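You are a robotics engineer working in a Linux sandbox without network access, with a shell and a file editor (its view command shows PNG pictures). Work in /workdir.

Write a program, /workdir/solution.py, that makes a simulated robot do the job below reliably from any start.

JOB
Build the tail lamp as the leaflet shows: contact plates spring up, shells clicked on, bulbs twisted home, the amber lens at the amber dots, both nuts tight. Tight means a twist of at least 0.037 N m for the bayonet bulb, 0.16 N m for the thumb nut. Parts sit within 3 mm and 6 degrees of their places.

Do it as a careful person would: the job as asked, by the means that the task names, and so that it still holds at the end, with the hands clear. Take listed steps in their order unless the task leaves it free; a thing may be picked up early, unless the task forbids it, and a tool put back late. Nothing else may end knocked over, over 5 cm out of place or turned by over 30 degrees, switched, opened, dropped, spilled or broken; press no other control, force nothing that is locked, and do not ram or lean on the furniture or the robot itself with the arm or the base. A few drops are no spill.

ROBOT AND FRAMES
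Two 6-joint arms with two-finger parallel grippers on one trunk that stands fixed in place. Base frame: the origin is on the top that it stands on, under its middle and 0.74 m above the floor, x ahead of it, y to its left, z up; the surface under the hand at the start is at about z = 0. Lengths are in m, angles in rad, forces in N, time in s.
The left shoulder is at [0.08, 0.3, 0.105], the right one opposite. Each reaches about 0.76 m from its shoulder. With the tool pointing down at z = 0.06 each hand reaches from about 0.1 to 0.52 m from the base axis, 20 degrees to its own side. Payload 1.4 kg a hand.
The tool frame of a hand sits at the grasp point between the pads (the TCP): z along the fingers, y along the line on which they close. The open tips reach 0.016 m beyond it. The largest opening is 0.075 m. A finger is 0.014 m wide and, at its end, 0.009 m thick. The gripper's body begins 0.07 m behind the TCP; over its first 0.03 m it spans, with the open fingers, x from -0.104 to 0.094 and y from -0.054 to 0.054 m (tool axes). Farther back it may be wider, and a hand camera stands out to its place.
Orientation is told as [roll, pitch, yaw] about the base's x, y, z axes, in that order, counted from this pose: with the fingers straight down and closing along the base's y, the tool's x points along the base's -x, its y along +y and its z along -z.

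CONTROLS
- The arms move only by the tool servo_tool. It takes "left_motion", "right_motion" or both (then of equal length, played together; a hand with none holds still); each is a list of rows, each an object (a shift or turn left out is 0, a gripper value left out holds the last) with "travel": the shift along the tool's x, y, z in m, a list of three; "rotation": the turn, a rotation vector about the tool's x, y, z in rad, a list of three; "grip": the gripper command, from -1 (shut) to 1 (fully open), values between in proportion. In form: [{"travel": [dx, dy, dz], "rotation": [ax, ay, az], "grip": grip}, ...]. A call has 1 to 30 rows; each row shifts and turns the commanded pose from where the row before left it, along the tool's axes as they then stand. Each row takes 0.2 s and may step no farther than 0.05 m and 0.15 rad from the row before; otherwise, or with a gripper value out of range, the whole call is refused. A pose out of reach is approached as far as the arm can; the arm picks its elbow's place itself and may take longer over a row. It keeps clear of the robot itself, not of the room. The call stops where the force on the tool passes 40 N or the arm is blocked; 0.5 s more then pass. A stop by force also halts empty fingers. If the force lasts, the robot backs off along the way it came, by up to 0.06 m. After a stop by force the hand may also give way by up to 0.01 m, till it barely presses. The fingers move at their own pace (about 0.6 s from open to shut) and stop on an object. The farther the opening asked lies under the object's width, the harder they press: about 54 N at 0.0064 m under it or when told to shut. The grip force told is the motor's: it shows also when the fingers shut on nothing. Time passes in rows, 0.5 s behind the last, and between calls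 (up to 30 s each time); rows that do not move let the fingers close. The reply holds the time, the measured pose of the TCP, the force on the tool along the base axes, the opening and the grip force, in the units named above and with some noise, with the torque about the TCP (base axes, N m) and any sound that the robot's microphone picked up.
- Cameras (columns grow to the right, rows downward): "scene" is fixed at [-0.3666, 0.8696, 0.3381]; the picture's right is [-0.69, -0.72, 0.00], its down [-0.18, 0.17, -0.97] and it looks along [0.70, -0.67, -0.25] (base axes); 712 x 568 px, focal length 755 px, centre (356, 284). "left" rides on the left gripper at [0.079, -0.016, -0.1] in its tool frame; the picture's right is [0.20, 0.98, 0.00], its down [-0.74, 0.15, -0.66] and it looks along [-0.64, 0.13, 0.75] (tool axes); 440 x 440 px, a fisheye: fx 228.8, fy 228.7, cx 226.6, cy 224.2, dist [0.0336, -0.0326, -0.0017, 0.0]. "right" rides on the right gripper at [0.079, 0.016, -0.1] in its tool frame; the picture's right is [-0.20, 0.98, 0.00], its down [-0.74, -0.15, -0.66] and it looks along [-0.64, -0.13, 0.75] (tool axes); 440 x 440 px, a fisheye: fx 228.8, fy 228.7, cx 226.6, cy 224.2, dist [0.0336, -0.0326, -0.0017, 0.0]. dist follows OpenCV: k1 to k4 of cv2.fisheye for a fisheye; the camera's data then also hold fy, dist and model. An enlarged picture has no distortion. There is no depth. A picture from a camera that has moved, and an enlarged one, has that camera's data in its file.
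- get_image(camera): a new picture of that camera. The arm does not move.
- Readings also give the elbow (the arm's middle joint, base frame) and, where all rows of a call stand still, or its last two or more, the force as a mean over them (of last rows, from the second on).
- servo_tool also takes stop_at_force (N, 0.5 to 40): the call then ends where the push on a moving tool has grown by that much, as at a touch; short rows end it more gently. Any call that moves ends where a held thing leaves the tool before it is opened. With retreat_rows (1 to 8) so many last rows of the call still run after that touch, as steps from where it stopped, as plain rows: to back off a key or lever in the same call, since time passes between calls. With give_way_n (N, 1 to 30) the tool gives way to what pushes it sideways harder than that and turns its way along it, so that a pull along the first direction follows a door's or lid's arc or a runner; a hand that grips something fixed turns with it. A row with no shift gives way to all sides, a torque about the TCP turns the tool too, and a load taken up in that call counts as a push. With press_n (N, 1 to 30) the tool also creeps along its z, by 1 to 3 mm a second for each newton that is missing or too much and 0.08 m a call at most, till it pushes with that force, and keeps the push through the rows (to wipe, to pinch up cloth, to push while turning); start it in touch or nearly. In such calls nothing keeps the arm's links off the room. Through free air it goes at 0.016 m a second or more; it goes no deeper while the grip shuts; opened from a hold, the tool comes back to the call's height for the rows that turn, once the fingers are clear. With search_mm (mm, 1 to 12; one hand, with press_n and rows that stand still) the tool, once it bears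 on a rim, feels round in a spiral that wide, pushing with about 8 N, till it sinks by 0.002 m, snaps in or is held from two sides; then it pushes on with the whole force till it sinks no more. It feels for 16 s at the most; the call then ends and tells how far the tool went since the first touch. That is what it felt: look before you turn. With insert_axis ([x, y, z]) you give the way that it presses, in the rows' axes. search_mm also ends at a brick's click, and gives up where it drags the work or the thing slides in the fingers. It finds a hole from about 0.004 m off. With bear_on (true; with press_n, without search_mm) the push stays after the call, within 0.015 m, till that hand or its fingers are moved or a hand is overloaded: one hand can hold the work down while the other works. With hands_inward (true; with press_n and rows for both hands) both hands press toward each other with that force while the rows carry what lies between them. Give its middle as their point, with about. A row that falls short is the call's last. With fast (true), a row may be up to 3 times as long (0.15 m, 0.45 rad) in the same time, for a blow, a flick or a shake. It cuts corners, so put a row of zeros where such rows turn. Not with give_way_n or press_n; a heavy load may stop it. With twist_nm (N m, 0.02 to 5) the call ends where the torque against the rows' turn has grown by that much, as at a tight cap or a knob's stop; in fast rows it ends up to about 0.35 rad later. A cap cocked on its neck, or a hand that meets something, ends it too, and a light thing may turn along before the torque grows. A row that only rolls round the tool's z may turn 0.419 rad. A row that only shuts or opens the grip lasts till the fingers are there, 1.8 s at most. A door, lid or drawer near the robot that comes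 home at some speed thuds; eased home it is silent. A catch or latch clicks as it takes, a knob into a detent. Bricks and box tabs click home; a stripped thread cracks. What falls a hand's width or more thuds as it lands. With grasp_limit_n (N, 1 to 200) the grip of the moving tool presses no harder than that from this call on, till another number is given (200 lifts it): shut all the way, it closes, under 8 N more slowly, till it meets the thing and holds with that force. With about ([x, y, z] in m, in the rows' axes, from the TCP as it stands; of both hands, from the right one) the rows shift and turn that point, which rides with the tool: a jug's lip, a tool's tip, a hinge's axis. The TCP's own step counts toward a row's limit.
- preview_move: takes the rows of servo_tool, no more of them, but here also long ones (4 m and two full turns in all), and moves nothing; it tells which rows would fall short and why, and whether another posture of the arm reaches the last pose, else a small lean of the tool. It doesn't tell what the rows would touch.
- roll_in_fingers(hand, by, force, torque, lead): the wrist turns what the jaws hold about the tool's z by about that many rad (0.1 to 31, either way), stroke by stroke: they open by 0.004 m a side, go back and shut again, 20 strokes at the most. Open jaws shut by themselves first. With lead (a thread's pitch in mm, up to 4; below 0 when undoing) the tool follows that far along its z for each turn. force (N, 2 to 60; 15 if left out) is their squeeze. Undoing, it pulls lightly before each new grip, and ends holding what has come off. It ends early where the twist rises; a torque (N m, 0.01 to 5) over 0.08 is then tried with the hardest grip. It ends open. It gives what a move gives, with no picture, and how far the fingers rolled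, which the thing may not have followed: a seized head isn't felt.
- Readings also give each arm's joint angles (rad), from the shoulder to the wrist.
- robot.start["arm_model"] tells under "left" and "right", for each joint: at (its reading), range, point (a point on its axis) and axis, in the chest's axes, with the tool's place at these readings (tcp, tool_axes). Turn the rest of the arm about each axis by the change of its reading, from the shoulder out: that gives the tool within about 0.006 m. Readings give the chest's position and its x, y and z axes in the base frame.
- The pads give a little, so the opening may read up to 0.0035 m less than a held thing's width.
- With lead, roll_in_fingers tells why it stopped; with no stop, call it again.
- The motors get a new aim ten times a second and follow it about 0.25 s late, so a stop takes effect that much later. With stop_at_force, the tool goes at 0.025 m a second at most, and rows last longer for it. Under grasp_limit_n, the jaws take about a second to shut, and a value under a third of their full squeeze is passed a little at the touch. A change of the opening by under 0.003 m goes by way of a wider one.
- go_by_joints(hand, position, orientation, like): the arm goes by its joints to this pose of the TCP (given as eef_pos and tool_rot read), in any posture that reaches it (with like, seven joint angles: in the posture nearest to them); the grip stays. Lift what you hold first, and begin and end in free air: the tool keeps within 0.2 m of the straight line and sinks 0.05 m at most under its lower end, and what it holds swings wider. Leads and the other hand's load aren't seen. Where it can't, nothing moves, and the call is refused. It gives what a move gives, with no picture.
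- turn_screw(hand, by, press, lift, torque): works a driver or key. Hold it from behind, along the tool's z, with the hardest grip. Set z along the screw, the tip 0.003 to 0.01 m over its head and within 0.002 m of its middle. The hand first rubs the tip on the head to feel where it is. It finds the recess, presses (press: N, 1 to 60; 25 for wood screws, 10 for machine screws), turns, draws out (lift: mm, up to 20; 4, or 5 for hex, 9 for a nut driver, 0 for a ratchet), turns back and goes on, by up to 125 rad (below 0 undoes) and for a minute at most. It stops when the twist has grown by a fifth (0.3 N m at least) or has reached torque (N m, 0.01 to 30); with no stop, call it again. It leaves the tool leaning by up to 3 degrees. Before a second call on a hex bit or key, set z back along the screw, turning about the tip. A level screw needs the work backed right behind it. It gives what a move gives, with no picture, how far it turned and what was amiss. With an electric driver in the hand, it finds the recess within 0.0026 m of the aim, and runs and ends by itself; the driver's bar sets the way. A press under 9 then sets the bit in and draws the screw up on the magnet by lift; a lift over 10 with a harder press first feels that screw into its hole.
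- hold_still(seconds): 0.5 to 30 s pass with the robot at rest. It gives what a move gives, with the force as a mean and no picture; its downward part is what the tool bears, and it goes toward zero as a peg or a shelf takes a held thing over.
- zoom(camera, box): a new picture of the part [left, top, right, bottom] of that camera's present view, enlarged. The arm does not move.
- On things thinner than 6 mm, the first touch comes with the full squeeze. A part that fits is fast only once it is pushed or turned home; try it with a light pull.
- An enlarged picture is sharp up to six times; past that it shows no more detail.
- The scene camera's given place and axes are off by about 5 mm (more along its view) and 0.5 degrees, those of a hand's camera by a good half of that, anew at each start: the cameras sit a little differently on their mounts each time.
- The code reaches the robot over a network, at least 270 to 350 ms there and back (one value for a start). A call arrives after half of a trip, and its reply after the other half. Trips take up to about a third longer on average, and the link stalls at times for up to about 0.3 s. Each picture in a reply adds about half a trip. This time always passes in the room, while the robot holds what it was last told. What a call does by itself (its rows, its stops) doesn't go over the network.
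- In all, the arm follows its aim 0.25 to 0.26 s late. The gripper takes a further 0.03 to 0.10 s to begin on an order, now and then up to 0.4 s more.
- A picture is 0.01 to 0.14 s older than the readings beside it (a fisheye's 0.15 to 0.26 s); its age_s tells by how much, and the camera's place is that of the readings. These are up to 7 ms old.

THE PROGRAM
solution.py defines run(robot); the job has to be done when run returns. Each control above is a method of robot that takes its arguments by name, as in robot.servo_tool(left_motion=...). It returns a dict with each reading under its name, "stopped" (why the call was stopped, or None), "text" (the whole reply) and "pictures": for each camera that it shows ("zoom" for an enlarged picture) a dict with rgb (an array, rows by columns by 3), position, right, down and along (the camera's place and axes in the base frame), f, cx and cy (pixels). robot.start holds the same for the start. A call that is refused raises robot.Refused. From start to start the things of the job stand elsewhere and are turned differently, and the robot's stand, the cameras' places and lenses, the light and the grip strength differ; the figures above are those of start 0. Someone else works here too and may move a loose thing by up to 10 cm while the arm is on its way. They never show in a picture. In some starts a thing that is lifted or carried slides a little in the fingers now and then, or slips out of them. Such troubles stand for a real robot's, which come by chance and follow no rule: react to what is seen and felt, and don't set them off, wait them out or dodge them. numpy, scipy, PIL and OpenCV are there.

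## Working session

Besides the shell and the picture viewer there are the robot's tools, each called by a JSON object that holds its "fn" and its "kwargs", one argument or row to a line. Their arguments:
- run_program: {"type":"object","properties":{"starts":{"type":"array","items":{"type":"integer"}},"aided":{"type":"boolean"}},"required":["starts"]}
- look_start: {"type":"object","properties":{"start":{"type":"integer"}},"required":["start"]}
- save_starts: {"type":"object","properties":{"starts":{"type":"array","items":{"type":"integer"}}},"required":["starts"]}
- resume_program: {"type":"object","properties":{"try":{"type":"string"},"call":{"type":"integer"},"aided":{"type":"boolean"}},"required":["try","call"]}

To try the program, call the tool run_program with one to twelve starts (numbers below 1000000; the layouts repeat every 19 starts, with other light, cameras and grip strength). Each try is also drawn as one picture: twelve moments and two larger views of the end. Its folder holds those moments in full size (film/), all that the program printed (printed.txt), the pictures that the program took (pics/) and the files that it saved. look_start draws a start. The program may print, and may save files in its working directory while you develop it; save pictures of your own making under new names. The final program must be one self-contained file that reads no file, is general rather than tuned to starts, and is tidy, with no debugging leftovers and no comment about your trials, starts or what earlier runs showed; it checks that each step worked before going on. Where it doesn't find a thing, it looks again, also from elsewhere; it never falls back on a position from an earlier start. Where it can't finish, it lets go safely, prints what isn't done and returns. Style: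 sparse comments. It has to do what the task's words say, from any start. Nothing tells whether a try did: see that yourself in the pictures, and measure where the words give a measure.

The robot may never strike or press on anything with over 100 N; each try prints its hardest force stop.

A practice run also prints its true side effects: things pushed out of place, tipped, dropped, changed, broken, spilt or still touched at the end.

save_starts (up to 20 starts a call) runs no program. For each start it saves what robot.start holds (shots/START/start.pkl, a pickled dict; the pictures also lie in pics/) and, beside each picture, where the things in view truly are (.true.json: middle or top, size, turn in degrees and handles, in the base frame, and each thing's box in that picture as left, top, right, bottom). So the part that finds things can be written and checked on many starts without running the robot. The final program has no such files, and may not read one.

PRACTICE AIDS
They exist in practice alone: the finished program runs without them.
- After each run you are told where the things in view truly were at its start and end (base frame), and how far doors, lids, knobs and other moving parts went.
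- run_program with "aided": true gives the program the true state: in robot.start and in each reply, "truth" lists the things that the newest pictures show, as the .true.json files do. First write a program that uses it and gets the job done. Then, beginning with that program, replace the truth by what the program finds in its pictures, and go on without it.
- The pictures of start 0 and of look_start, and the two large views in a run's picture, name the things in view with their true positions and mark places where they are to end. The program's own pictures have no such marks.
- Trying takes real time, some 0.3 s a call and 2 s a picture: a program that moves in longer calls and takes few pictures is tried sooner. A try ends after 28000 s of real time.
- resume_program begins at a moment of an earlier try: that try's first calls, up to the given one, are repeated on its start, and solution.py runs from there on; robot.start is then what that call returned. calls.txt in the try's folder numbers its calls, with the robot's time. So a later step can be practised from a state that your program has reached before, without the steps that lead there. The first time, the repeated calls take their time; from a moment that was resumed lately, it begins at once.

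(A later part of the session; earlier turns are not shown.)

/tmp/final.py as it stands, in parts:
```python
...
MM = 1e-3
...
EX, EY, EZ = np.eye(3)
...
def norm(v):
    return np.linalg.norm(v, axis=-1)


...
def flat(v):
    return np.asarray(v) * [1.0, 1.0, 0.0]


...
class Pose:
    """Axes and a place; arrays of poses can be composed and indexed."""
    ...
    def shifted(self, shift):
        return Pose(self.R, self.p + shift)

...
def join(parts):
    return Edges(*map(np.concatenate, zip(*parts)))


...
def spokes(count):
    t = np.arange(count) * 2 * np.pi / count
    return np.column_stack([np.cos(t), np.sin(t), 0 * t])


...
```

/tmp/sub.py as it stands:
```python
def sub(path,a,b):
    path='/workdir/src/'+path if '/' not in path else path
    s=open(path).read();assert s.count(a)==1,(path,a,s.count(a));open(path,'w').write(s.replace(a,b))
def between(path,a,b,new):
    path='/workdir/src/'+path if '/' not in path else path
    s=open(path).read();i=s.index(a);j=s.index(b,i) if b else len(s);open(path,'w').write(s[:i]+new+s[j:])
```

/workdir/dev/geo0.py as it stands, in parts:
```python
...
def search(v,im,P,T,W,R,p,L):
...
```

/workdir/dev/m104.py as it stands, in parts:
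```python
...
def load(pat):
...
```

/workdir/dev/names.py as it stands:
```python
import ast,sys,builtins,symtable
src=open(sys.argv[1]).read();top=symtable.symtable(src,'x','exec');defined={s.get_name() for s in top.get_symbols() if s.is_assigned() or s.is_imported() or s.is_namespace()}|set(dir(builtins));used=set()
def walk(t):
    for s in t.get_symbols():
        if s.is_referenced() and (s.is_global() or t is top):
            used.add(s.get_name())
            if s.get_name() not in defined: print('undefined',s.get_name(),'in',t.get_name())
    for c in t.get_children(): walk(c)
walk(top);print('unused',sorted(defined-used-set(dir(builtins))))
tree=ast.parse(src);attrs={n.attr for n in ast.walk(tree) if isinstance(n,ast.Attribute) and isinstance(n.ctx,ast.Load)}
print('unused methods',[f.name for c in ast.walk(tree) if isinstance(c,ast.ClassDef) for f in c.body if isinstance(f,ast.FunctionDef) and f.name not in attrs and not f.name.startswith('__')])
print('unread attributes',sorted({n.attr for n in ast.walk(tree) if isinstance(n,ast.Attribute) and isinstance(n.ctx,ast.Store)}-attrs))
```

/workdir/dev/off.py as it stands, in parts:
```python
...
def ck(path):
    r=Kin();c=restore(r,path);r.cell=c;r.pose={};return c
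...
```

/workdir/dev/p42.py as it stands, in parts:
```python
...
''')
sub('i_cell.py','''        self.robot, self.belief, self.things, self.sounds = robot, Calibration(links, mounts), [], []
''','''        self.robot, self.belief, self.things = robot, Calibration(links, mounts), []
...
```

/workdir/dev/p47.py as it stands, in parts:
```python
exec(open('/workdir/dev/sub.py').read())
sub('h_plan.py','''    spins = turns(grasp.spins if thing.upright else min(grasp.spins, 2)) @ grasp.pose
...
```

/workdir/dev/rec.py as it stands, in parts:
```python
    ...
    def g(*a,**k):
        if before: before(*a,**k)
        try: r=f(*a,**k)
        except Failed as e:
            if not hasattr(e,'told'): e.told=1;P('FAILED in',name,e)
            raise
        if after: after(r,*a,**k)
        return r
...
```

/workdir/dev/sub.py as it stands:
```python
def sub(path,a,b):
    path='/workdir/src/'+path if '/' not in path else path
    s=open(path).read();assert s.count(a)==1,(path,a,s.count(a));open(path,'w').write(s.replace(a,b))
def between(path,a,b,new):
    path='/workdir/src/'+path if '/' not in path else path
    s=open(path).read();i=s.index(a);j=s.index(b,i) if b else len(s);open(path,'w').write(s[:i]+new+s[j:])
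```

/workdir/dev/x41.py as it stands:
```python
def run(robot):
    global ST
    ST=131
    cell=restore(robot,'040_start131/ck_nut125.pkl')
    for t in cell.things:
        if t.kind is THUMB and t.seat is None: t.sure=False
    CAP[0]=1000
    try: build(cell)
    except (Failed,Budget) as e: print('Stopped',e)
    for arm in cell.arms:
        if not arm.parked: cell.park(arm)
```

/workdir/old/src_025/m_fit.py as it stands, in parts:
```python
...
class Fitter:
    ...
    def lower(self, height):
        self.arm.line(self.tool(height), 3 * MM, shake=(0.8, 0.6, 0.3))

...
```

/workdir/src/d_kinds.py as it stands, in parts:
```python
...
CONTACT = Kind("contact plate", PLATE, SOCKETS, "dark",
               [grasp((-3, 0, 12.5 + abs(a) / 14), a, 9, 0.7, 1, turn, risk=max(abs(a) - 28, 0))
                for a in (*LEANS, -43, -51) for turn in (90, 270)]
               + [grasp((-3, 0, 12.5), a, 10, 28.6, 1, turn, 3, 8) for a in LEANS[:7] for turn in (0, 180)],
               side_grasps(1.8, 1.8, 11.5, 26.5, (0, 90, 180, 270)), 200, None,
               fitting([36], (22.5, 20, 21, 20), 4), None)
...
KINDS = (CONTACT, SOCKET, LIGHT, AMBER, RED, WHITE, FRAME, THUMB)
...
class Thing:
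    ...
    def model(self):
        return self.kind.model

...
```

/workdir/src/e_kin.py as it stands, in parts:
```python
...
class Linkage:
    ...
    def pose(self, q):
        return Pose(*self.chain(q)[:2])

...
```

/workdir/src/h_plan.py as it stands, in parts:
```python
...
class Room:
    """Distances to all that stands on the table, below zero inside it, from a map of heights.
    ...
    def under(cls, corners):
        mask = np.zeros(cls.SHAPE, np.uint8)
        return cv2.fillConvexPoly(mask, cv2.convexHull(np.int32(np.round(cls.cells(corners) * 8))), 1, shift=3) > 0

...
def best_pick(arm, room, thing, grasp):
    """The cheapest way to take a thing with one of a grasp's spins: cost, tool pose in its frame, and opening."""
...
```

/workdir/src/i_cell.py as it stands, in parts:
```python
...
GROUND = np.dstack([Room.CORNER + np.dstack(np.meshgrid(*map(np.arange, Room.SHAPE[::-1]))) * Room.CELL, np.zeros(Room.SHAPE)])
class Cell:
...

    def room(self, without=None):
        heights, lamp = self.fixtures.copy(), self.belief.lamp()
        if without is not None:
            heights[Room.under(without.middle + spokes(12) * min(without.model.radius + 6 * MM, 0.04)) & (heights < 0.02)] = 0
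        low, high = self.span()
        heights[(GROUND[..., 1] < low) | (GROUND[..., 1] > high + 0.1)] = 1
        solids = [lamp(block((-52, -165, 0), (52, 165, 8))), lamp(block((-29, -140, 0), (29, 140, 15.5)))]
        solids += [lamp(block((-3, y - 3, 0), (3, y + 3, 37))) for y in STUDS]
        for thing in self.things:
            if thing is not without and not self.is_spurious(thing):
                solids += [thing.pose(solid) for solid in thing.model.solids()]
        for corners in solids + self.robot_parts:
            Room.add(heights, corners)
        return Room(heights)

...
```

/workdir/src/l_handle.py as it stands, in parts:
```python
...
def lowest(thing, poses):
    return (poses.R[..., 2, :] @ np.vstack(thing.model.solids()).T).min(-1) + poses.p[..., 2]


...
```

View /tmp/a.png

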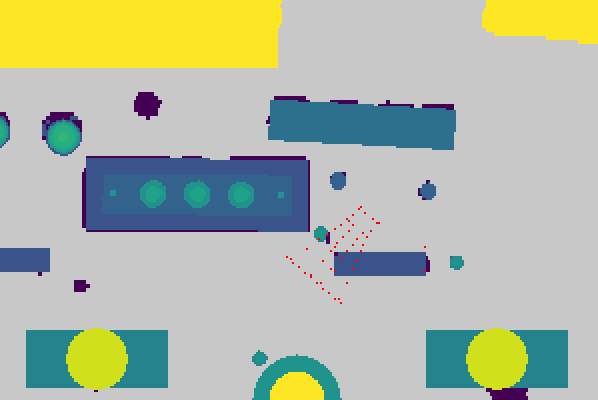

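```bash
cd /workdir; cat src/j_survey.py; cat > dev/m112.py <<'EOF'
exec(open('/workdir/dev/off.py').read())
for f in sorted(glob.glob('/workdir/runs/040_*/ck_survey.pkl')):
    d=pickle.load(open(f,'rb'));h=d['fix'];n,lab,st,cen=cv2.connectedComponentsWithStats(np.uint8((h>0)&(h<.06)))
    print(f.split('/')[3],[(np.round((cen[i]*Room.CELL+Room.CORNER)*1000).astype(int).tolist(),(st[i,2:4]*3).tolist(),round(float(np.median(h[lab==i]))*1000)) for i in range(1,n) if st[i,4]>300 and cen[i][0]*.003-.15<.55])
EOF
python3 dev/m112.py
```

```text
# ---------------------------------------------------------------- surveying the table

TINT = np.array([[1 / 3, 1 / 3, 1 / 3], [-1, 0, 1], [-0.5, 1, -0.5]])
COARSE = GROUND[::2, ::2]

# The least and greatest width (mm) of a blob of each shade, and the height of its middle.
BLOBS = dict(amber=(35, 80, 30), red=(35, 80, 30), white=(35, 80, 30), slate=(22, 52, 20), brass=(7, 32, 9), dark=(13, 36, 5))
Blob = namedtuple("Blob", "shade place width")

# Swing and posture (degrees) of the left arm from which its camera looks down on the table.
NEAR, MID, FAR = (-10, 99, 96, 0, 0), (-8, 82, 96, 15, 100), (12, 68, 96, -14, -105)
INNER = [(0, *MID), (-30, *MID), (-60, *MID), (-45, *FAR), (-15, *FAR), (-55, *NEAR), (-5, *NEAR)]
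OUTER = [(15, *FAR), (45, *FAR), (75, *FAR), (85, *MID), (55, *MID), (25, *MID), (45, *NEAR)]


def disc(size):
    return cv2.getStructuringElement(cv2.MORPH_ELLIPSE, (int(size) | 1,) * 2)


def table_colour(views):
    ground = COARSE[::2, ::2].reshape(-1, 3)
    ground = ground[(np.abs(ground[:, 0] - 0.3) < 0.2) & (np.abs(ground[:, 1]) < 0.45)]
    colours = []
    for view in views:
        u = view.pixels(ground)
        colours.append(sample(view.log, u[view.shows(u) & (norm(ground - view.pose.p) < 0.45)]))
    return np.median(np.vstack(colours) @ TINT.T, 0)


def shades(view, table):
    """Masks of the colours that tell things apart, by lightness, blueness and greenness beyond the table's."""
    tints = np.float32(view.log @ TINT.T - table)
    light, blue, green = cv2.split(tints)
    _, soft_blue, soft_green = cv2.split(cv2.GaussianBlur(tints, (0, 0), 1.2))
    amber = (blue < -1.1) & (green > 0)
    return dict(amber=amber, red=green < -0.3, brass=(green > 0.09) & (blue < -0.22) & ~amber,
                white=(soft_blue > 0.12) & (soft_blue < 0.29) & (light > -0.25),
                slate=(blue > 0.27) & (blue < 0.6) & (green < 0) & (light > -1),
                dark=(light < -0.75) & (blue > -0.35), jig=blue > 0.6,
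                grey=(soft_blue > 0.07) & (soft_blue < 0.3) & (light > -0.9) & (light < 0.1),
                wood=(soft_blue < -0.2) & (np.abs(soft_green) < 0.09),
                table=(soft_blue > -0.15) & (soft_blue < 0.09) & (np.abs(soft_green) < 0.05) & (light > -0.75))


def blobs(view, masks):
    found = []
    for shade, (least, most, z) in BLOBS.items():
        mask = cv2.morphologyEx(np.uint8(masks[shade] & (view.hidden == 0)), cv2.MORPH_CLOSE, disc(5 if shade == "dark" else 3))
        _, _, boxes, centres = cv2.connectedComponentsWithStats(cv2.morphologyEx(mask, cv2.MORPH_OPEN, disc(3)))
        for (x, y, w, h, area), centre in zip(boxes[1:], centres[1:]):
            place = view.on_plane(centre, z * MM)
            size = 1 / view.scale(place) / MM
            width = 2 * np.sqrt(area / np.pi) * size
            if least < width < most and max(w, h) * size < 1.4 * most and norm(place - view.pose.p) < 0.5:
                found.append(Blob(shade, place, width))
    return found


def from_above(view, images, z):
    """Images of a view laid on the coarse ground grid at a height; zero where the view does not show it."""
    u = view.pixels(COARSE + EZ * z)
    shown = view.shows(u) & (norm(COARSE - view.pose.p) < 0.55)
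    return np.array([sample(np.float32(image), u) * shown for image in images])


def best_rectangle(evidence, half):
    """Where a rectangle holds most evidence and its surroundings least: a score and its pose."""
    along = steps(np.hypot(*half) + 0.015, 2 * Room.CELL)
    grid, tries = np.dstack(np.meshgrid(along, along)), []
    for yaw in np.arange(-90, 90, 4) * DEG:
        outside = (np.abs(grid @ rot(EZ * yaw)[:2, :2]) - half).max(-1)
        kernel = np.float32(np.where(outside < 0, 1, -1.0 * (outside < 0.015)))
        score = cv2.filter2D(np.float32(evidence), -1, kernel, borderType=cv2.BORDER_CONSTANT) / (outside < 0).sum()
        tries.append((score.max(), Pose(rot(EZ * yaw), COARSE.reshape(-1, 3)[score.argmax()])))
    return max(tries, key=lambda t: t[0])


def visit(cell, arm, stations):
    """Pictures from those stations that lie within the span of the work."""
    side, views = np.sign(arm.link.base[1]), []
    low, high = cell.span()
    for station in stations:
        q = np.radians(station) * [side, 1, 1, 1, side, side]
        _, tip, points, axes = arm.link.chain(q)
        ends = np.array([tip, points[4] + 0.06 * axes[4]])[:, 1]
        if station in INNER or (ends.min() - 0.06 > low and ends.max() < high):
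            if not views and arm.tool.p[2] < 0.11:
                arm.travel(cell.belief.tool(arm.hand, q), OPENING)
            else:
                arm.follow(np.linspace(arm.q, q, 30))
            views.append((arm, arm.look()))
    return views


def find_lamp(cell, views):
    """Finds the blue jig, calibrates both arms on it and tells its ends apart by the amber dots."""
    belief = cell.belief
    maps = []
    for arm, view in views:
        masks = shades(view, arm.table)
        maps.append(from_above(arm.unblocked(view), [np.where(masks["jig"], 1, np.where(masks["dark"], 0.3, -1))], 8 * MM)[0])
    bluest = np.argsort([-(evidence > 0.5).sum() for evidence in maps])[:4]
    _, pose, first = max(((*best_rectangle(maps[i], (0.052, 0.165)), views[i][1]) for i in bluest), key=lambda t: t[0])
    belief.x[:3] = *pose.p[:2], unrot(pose.R)[2]

    def worth(arm, view):
        return len(in_picture(arm.unblocked(view), LAMP, belief.lamp())[0]) / norm(view.pose.p - belief.lamp().p)
    sighted = []
    for arm, view in sorted(views, key=lambda pair: -worth(*pair) - 1e4 * (pair[1] is first)):
        belief.forget(arm.hand, np.ones(6))
        if worth(arm, view) > 300 and arm.sight_lamp(view, 50):
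            sighted.append((arm, view))
    for hand in HANDS:
        belief.forget(hand, np.ones(6))
    if len(sighted) < 2:
        raise Failed("the lamp's back is not to be seen")
    dots = np.array([[(x, k * 108, 16) for x in (-18, 18)] for k in (1, -1)]) * MM
    warmth = []
    for arm, view in sighted:
        view = arm.unblocked(view)
        u = view.pixels(belief.lamp()(dots))
        warmth.append(np.where(view.shows(u), sample(view.log, u) @ TINT[1], np.nan))
    belief.x[2] += np.pi * np.argmin(np.nanmedian(np.array(warmth).transpose(1, 0, 2).reshape(2, -1), 1))


def map_ground(cell, bare, wood):
    """Boards are low; anything wide is taken to be as high as a carton and to rise behind, as the leaflet does."""
    bare, wood = (cv2.resize(np.uint8(mask), Room.SHAPE[::-1], interpolation=cv2.INTER_NEAREST) for mask in (bare, wood))
    _, labels, boxes, _ = cv2.connectedComponentsWithStats(cv2.morphologyEx(bare, cv2.MORPH_OPEN, disc(5)), connectivity=4)
    cell.bare = labels == 1 + np.argmax(boxes[1:, 4])
    taken = ~cell.bare & ~Room.under(cell.belief.lamp()(block((-60, -175, 0), (60, 175, 0)))) & (GROUND[..., 0] > 0.13)
    wide = cv2.morphologyEx(np.uint8(taken), cv2.MORPH_OPEN, disc(0.095 / Room.CELL))
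    for _ in range(7):
        wide = cv2.dilate(wide, np.ones((3, 3))) & taken
    cell.fixtures = np.float32(np.where(wide, 0.135 + Room.CELL * np.cumsum(wide, 1), 0.01 * wood))


def likely_kind(shade, width):
    return THUMB if shade == "brass" and width > 19.5 else next(kind for kind in KINDS if kind.shade == shade)


def plausible(cell, shade, place):
    """Whether a blob may be a loose part rather than a bit of the robot, the lamp or the surroundings."""
    x, y, _ = np.abs(cell.belief.lamp().inv(place))
    low, high = cell.span()
    on_lamp = x < 0.036 and y < 0.146 and (shade == "dark" or min(abs(y - 0.108), y, abs(y - 0.066)) < 0.012 and x < 0.024)
    on_robot = any(Room.under(corners)[Room.index(place)] for corners in cell.robot_parts)
    return not (on_lamp or on_robot) and place[0] > 0.02 and low < place[1] < high and cell.fixtures[Room.index(place)] < 0.1


def note_blobs(cell, found, seen):
    """Adds a thing for each cluster of blobs that no bigger thing accounts for."""
    clusters = []
    for blob in found:
        near = [c for c in clusters if c[0].shade == blob.shade and norm(np.median([b.place for b in c], 0) - blob.place) < 0.024]
        (near[0] if near else clusters.append([]) or clusters[-1]).append(blob)
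    for cluster in sorted(clusters, key=lambda c: (list(BLOBS).index(c[0].shade), -len(c))):
        shade, place = cluster[0].shade, flat(np.median([blob.place for blob in cluster], 0))
        row, column = Room.index(place)
        votes = len(cluster) / (seen[row // 2, column // 2] + 1)
        covered = any(np.min(norm(flat(thing.points - place))) < 0.012 or norm(flat(thing.middle - place)) < 0.03
                      if thing.kind is not FRAME else (np.abs(thing.pose.inv(place))[:2] < (0.045, 0.15)).all()
                      for thing in cell.things)
        if votes > 0.2 and not covered and plausible(cell, shade, place):
            cell.things.append(Thing(likely_kind(shade, np.median([blob.width for blob in cluster])), Pose(p=place), votes))


def note_bezel(cell, views, evidence):
    low, high = cell.span()
    within = (COARSE[..., 0] > 0.1) & (COARSE[..., 1] > low) & (COARSE[..., 1] < high)
    evidence = evidence * within * (cell.fixtures[::2, ::2] < 0.05)
    for _ in range(3):
        _, pose = best_rectangle(evidence, (0.029, 0.138))
        evidence[Room.under(pose(block((-40, -150, 0), (40, 150, 0))))[::2, ::2]] = 0
        pose = pose.shifted(EZ * 0.014)
        shown = sorted(views, key=lambda view: -len(in_picture(view, BEZEL, pose)[0]) / norm(view.pose.p - pose.p))
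        for view in shown[:3]:
            fit = locate(view, BEZEL, pose, spread([0.02, 0.02, 0.008], [2 * DEG, 2 * DEG, 6 * DEG]), 0.035, 0.01, 6 * DEG)
            if fit.share > 0.55 and fit.count > 100:
                cell.things.append(Thing(FRAME, fit.pose, 1.0))
                return


def survey(cell, first=False):
    """Looks over the whole table with both hands, maps it and notes every loose thing anew."""
    views = []
    for stations in (INNER, OUTER):
        for arm in cell.arms:
            if not first:
                cell.engage(arm)
            views += visit(cell, arm, stations)
        if first and stations is INNER:
            for arm in cell.arms:
                arm.table = table_colour([arm.unblocked(view) for owner, view in views if owner is arm])
            find_lamp(cell, views)
    cell.things = [thing for thing in cell.things if thing.seat is not None]
    sums, found, clear = 0, [], []
    for arm, view in views:
        masks = shades(view, arm.table)
        clear.append(arm.unblocked(view))
        found += blobs(clear[-1], masks)
        sums += np.vstack([from_above(clear[-1], [masks["table"], masks["wood"], masks["grey"] | True], 0),
                           from_above(clear[-1], [masks["grey"] - 0.5 * masks["table"]], 0.017)])
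    table, wood, seen, grey = sums
    if first:
        map_ground(cell, table > 0.35 * seen, wood > 0.5 * seen)
    if not any(thing.kind is FRAME for thing in cell.things):
        note_bezel(cell, clear, grey / np.maximum(seen, 2))
    note_blobs(cell, found, seen)


040_start114 [([272, -167], [42, 138], 10), ([175, 368], [102, 138], 10)]
040_start115 [([251, -126], [42, 144], 10)]
040_start116 [([278, -576], [48, 138], 10), ([163, -28], [102, 138], 10)]
040_start117 [([152, -126], [42, 138], 10), ([163, 440], [42, 138], 10)]
040_start119 [([259, -174], [42, 144], 10), ([194, 288], [48, 120], 10)]
040_start121 [([230, -520], [42, 138], 10), ([214, 54], [48, 144], 10)]
040_start122 [([262, -278], [42, 144], 10), ([266, 293], [60, 144], 10)]
040_start123 [([257, -384], [36, 144], 10), ([160, 101], [60, 144], 10)]
040_start124 [([268, -173], [36, 138], 10), ([161, 343], [48, 144], 10)]
040_start126 [([227, -450], [42, 138], 10), ([195, -26], [84, 144], 10)]
040_start131 [([202, -125], [36, 138], 10), ([208, 443], [36, 144], 10)]
040_start132 [([238, -483], [36, 144], 10), ([227, -6], [60, 144], 10)]
```

```bash
cd /workdir; cat > dev/p48.py <<'EOF'
exec(open('/workdir/dev/sub.py').read())
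sub('i_cell.py','''            heights[Room.under(without.middle + spokes(12) * min(without.model.radius + 6 * MM, 0.04)) & (heights < 0.02)] = 0
''','''            for radius, height in ((0.06, 0.01), (min(without.model.radius + 6 * MM, 0.04), 0)):
                heights[Room.under(without.middle + spokes(12) * radius) & (heights > 0) & (heights < 0.02)] = height
''')
sub('i_cell.py','''    def room(self, without=None):
''','''    def room(self, without=None):
        """The room for handling a thing; a board that it lies on or by counts less there."""
''')
sub('j_survey.py','0.01 * wood','0.018 * wood')
EOF
python3 dev/p48.py; cat > dev/m113.py <<'EOF'
exec(open('/workdir/dev/off.py').read())
# replay each logged take with boards at 10 and at 18 mm
import re
for d in sorted(glob.glob('/workdir/runs/040_*'))+sorted(glob.glob('/workdir/runs/038_*')):
    run=d.split('/')[-1];last='survey';o=[]
    for l in open(d+'/log.txt'):
        if m:=re.search(r'== checkpoint (\S+)',l): last=m[1]
        if m:=re.search(r'recognised (contact plate|bulb|thumb nut|socket shell) ',l): n=int(l.split()[0]);name=m[1]
        if m:=re.search(r'## take (contact plate|bulb|thumb nut|socket shell) \[([^\]]*)\] tilt (\d+)',l):
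            mid=np.array(list(map(float,m[2].split())))*MM;c=ck(f'{run}/ck_{last}.pkl');K={k.name:k for k in KINDS}[m[1]]
            wood=(c.fixtures>0)&(c.fixtures<.02)
            if norm(GROUND[wood]-flat(mid)).min()>.12: continue
            fs=[f for f in glob.glob(f'{d}/fit/*.pkl') if int(f.split('/')[-1].split('_')[0])==n]
            t=min(c.things,key=lambda t:norm(flat(t.middle-mid))+9*(t.kind.shade!=K.shade));t.kind=K;t.seat=None
            t.pose=Pose(p=mid-K.model.middle)
            if K is CONTACT or int(m[3])>45:
                fs=sorted(f for f in glob.glob(f'{d}/fit/*.pkl') if 0<int(f.split('/')[-1].split('_')[0])-int(l.split()[0])<8 and f.split('_')[-1][:-4].lower()==K.name.split()[-1])
                if not fs: continue
                q=pickle.load(open(fs[0],'rb'));t.pose=Pose(q[4],q[5])
            t.pose=t.pose.shifted(-EZ*min(lowest(t,t.pose),0))
            cs=[]
            for h in (.01,.018):
                c.fixtures[wood]=h;room=c.room(t)
                cs.append(min(best_pick(a,room,t,g)[0]+g.cost for a in c.arms for g in (K.grasps if t.upright else K.side_grasps)))
            o.append('%s%.1f/%.1f'%(K.name.split()[-1][0],*cs) if abs(cs[0]-cs[1])>.2 else '=')
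    print(run,' '.join(o),flush=True)
EOF
OMP_NUM_THREADS=1 nohup python3 dev/m113.py > /tmp/o3 2>&1 &
cd /workdir; cat >> dev/x41.py <<'EOF'
_restore=restore
def restore(*a):
    c=_restore(*a);c.fixtures[(c.fixtures>0)&(c.fixtures<.02)]=.018;return c
EOF
./mk.sh dev/x41.py; sleep 20; cat /tmp/o3
```

```text
(no output)
```

{"fn": "resume_program", "kwargs": {
  "try": "040_start131",
  "call": 702,
  "aided": true
}}

```text
start 131: the program ran to its end; ended at 2257 s after 154 calls; force stops 0; side effects: none; picture: runs/041_start131/film.png
truly, at the start (base frame, m): bulb contact plate middle [0.156, 0.516, 0.007], turned -115.0 degrees; bulb contact plate middle [0.15, 0.454, 0.007], turned -29.0 degrees; bulb contact plate middle [0.172, 0.321, 0.007], turned 140.0 degrees; amber lens middle [0.404, 0.351, 0.031], turned -149.0 degrees; red lens middle [0.463, 0.621, 0.031], turned -110.0 degrees; white lens middle [0.41, 0.456, 0.031], turned 75.0 degrees; bezel middle [0.418, -0.094, 0.017], turned -93.0 degrees; socket shell middle [0.386, 0.548, 0.017], turned 74.0 degrees; bayonet bulb middle [0.248, -0.042, 0.009], turned -44.0 degrees; socket shell middle [0.3, 0.485, 0.017], turned 17.0 degrees; bayonet bulb middle [0.067, 0.054, 0.019], turned 155.0 degrees; socket shell middle [0.441, 0.224, 0.017], turned -161.0 degrees; bayonet bulb middle [0.212, -0.234, 0.019], turned -165.0 degrees; thumb nut middle [0.333, -0.06, 0.008], turned 170.0 degrees; thumb nut middle [0.317, -0.192, 0.008], turned 172.0 degrees; plate board middle [0.21, 0.44, 0.009], turned -90.0 degrees
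truly, at the end (base frame, m): amber lens middle [0.31, 0.216, 0.047], turned 124.0 degrees; red lens middle [0.31, 0.15, 0.047], turned 168.0 degrees; white lens middle [0.309, 0.084, 0.047], turned -147.0 degrees; bezel middle [0.309, 0.151, 0.026], turned -90.0 degrees; bayonet bulb middle [0.285, -0.106, 0.019], turned -24.0 degrees; bayonet bulb middle [0.245, 0.044, 0.009], turned 33.0 degrees; thumb nut middle [0.31, 0.025, 0.036], turned -72.0 degrees; thumb nut middle [0.408, 0.26, 0.008], turned -61.0 degrees; plate board middle [0.21, 0.44, 0.009], turned -90.0 degrees; bulb block middle [0.214, -0.128, 0.009], turned -90.0 degrees; bezel rest middle [0.418, -0.094, 0.007], turned -93.0 degrees; taped shell carton middle [0.605, -0.37, 0.043], turned -95.0 degrees; tail lamp back middle [0.31, 0.15, 0.022], turned -90.0 degrees
```

```bash
cd /workdir; cat /tmp/o3; grep -nE "##|FAILED|recognised|>> (LEFT|STUCK|entered|tight)|thud|heard" runs/041_start131/log.txt | cut -c1-190 | head -50
```

```text
040_start114 = = = = = = = = = = = = =
040_start115 = = = = = = = = = = =
040_start116 = = = = = = = = = = = =
040_start117 = = = = = = = = = = =
040_start119 = = = = = = = = = = = = = = = = =
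040_start121 = = = = = = = = = = =
040_start122 = = = = = = = = = = = =
040_start123 = = = = = = = = = = = =
040_start124 = = = = = = = = =
040_start126 = = = = = = = = =
040_start131 p0.8/1.6 = = = = = = = = = = = =
040_start132 = = = = = = = = = =
038_start100 = = = = = = = = = = = = = = = =
038_start101 = = = = = = = = = = =
038_start102 = = = = = = = = = = =
038_start103 = = = = = = = = = = = =
038_start104 = = = = = = = = = = = =
038_start105 p2.0/2.5 = = = = = =
038_start106 = = = = = = = = = = =
038_start107 = = = = = = = = = = =
038_start112 p0.7/1.1 = = = = = = = = = = =
038_start113 = = = = = = = = = =
038_start96 = = = = = = = = = = =
038_start98 = = = = = = = = = = = =
1:702 ## examine thumb nut [298.5 -48.7   7.6] 1.00
10:706    recognised bulb 0.86 (array([ 279. , -113.1,   -0. ]), 1)
11:706 ## survey
41:755 ## examine thumb nut [111.7 476.2   7.4] 0.86
50:759    recognised thumb nut 0.77 (array([109.9, 477.3,   3.2]), 0)
51:759 ## take thumb nut [109.9 477.3   7.4] tilt 0 left cost 1.0 lean 0 final 180
102:801 >> entered thumb_nut -125 l est [-0.7 -1.2 34.1] tilt 0 true -1 0 34 -45.0 0
168:851 >> tight True
171:854 >> LEFT thumb_nut -125 l est [ 4.1 -2.3 50.9] tilt 0 true 0 0 28 -72.0 0
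```

```bash
cd /workdir; cat src/[a-z]_*.py > solution.py; python3 -m py_compile solution.py && python3 dev/names.py solution.py; awk 'length>132' solution.py; wc -l solution.py; grep -nE "print\(|open\(|pickle|import |truth|time\.sleep|TODO|debug|trial|/workdir" solution.py; echo; grep -nE "^\s*#" solution.py | cut -c1-170; sed -n 1,22p solution.py; rm -rf old/src_042; cp -r src old/src_042; cp solution.py old/final_042.py
```

```text
undefined self in top
unused ['run']
unused methods []
unread attributes []
2307 solution.py
2:import contextlib
3:import copy
4:import itertools
5:import re
6:from collections import Counter, namedtuple
8:import cv2
9:import numpy as np
10:from scipy.spatial.transform import Rotation
2299:        print("Stopped:", error)
2307:    print("Not done: " + ", ".join(undone) if undone else "The tail lamp is built.")

20:# ---------------------------------------------------------------- geometry
101:# ---------------------------------------------------------------- pictures
179:# ---------------------------------------------------------------- fitting edges
181:# Sample points of a model's visible edges, their tangents, the direction to the edge's outer side,
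182:# and the change of colour expected from outside to inside (zero where any change will do).
326:# ---------------------------------------------------------------- the things (sizes in mm)
547:# ---------------------------------------------------------------- the kinds of part and how each is held
549:# pose: the tool in the part's frame; spins: how many turns about the part's axis give the same grasp;
550:# risk: the further cost of pressing the part home with it.
570:# places: y along the lamp (mm); shade: its colour; squeeze: N; lying: its tilt (degrees) when it lies on its side.
572:# Heights of its foot: where to look on the way down, at the rim it must pass, where it comes to bear,
573:# the most that counts as in, and when home; push: N.
575:# least and most: how far it may take to turn home; torque: what counts as tight; pitch: m a turn;
576:# aside: how far the fingers' broad backs have to point away from the lenses.
651:# ---------------------------------------------------------------- kinematics
722:# ---------------------------------------------------------------- calibration
804:# ---------------------------------------------------------------- one arm
810:# How far each joint trails its command, and how far a pressing hand creeps in a row for each newton.
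882:    # Moving
1030:    # Looking
1093:# ---------------------------------------------------------------- planning
1223:# hold: the tool's pose in the part's frame; goal: the part's pose when it is let go, on its seat if final.
1272:# ---------------------------------------------------------------- the robot and its table
1386:# ---------------------------------------------------------------- surveying the table
1391:# The least and greatest width (mm) of a blob of each shade, and the height of its middle.
1395:# Swing and posture (degrees) of the left arm from which its camera looks down on the table.
1597:# ---------------------------------------------------------------- recognising a part from close by
1762:# ---------------------------------------------------------------- handling parts
1764:# The least push (N) that the joints' friction does not account for.
1886:# ---------------------------------------------------------------- fitting a part into the lamp
2201:# ---------------------------------------------------------------- the job
"""Builds the tail lamp: contact plates, shells, bulbs, lenses, bezel and thumb nuts."""
import contextlib
import copy
import itertools
import re
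from collections import Counter, namedtuple

import cv2
import numpy as np
from scipy.spatial.transform import Rotation

MM = 1e-3
DEG = np.pi / 180
EX, EY, EZ = np.eye(3)
TOOL_DOWN = np.diag([-1.0, 1.0, -1.0])
HANDS = ("left", "right")
OPENING = 0.075


# ---------------------------------------------------------------- geometry

def rot(vector):
```

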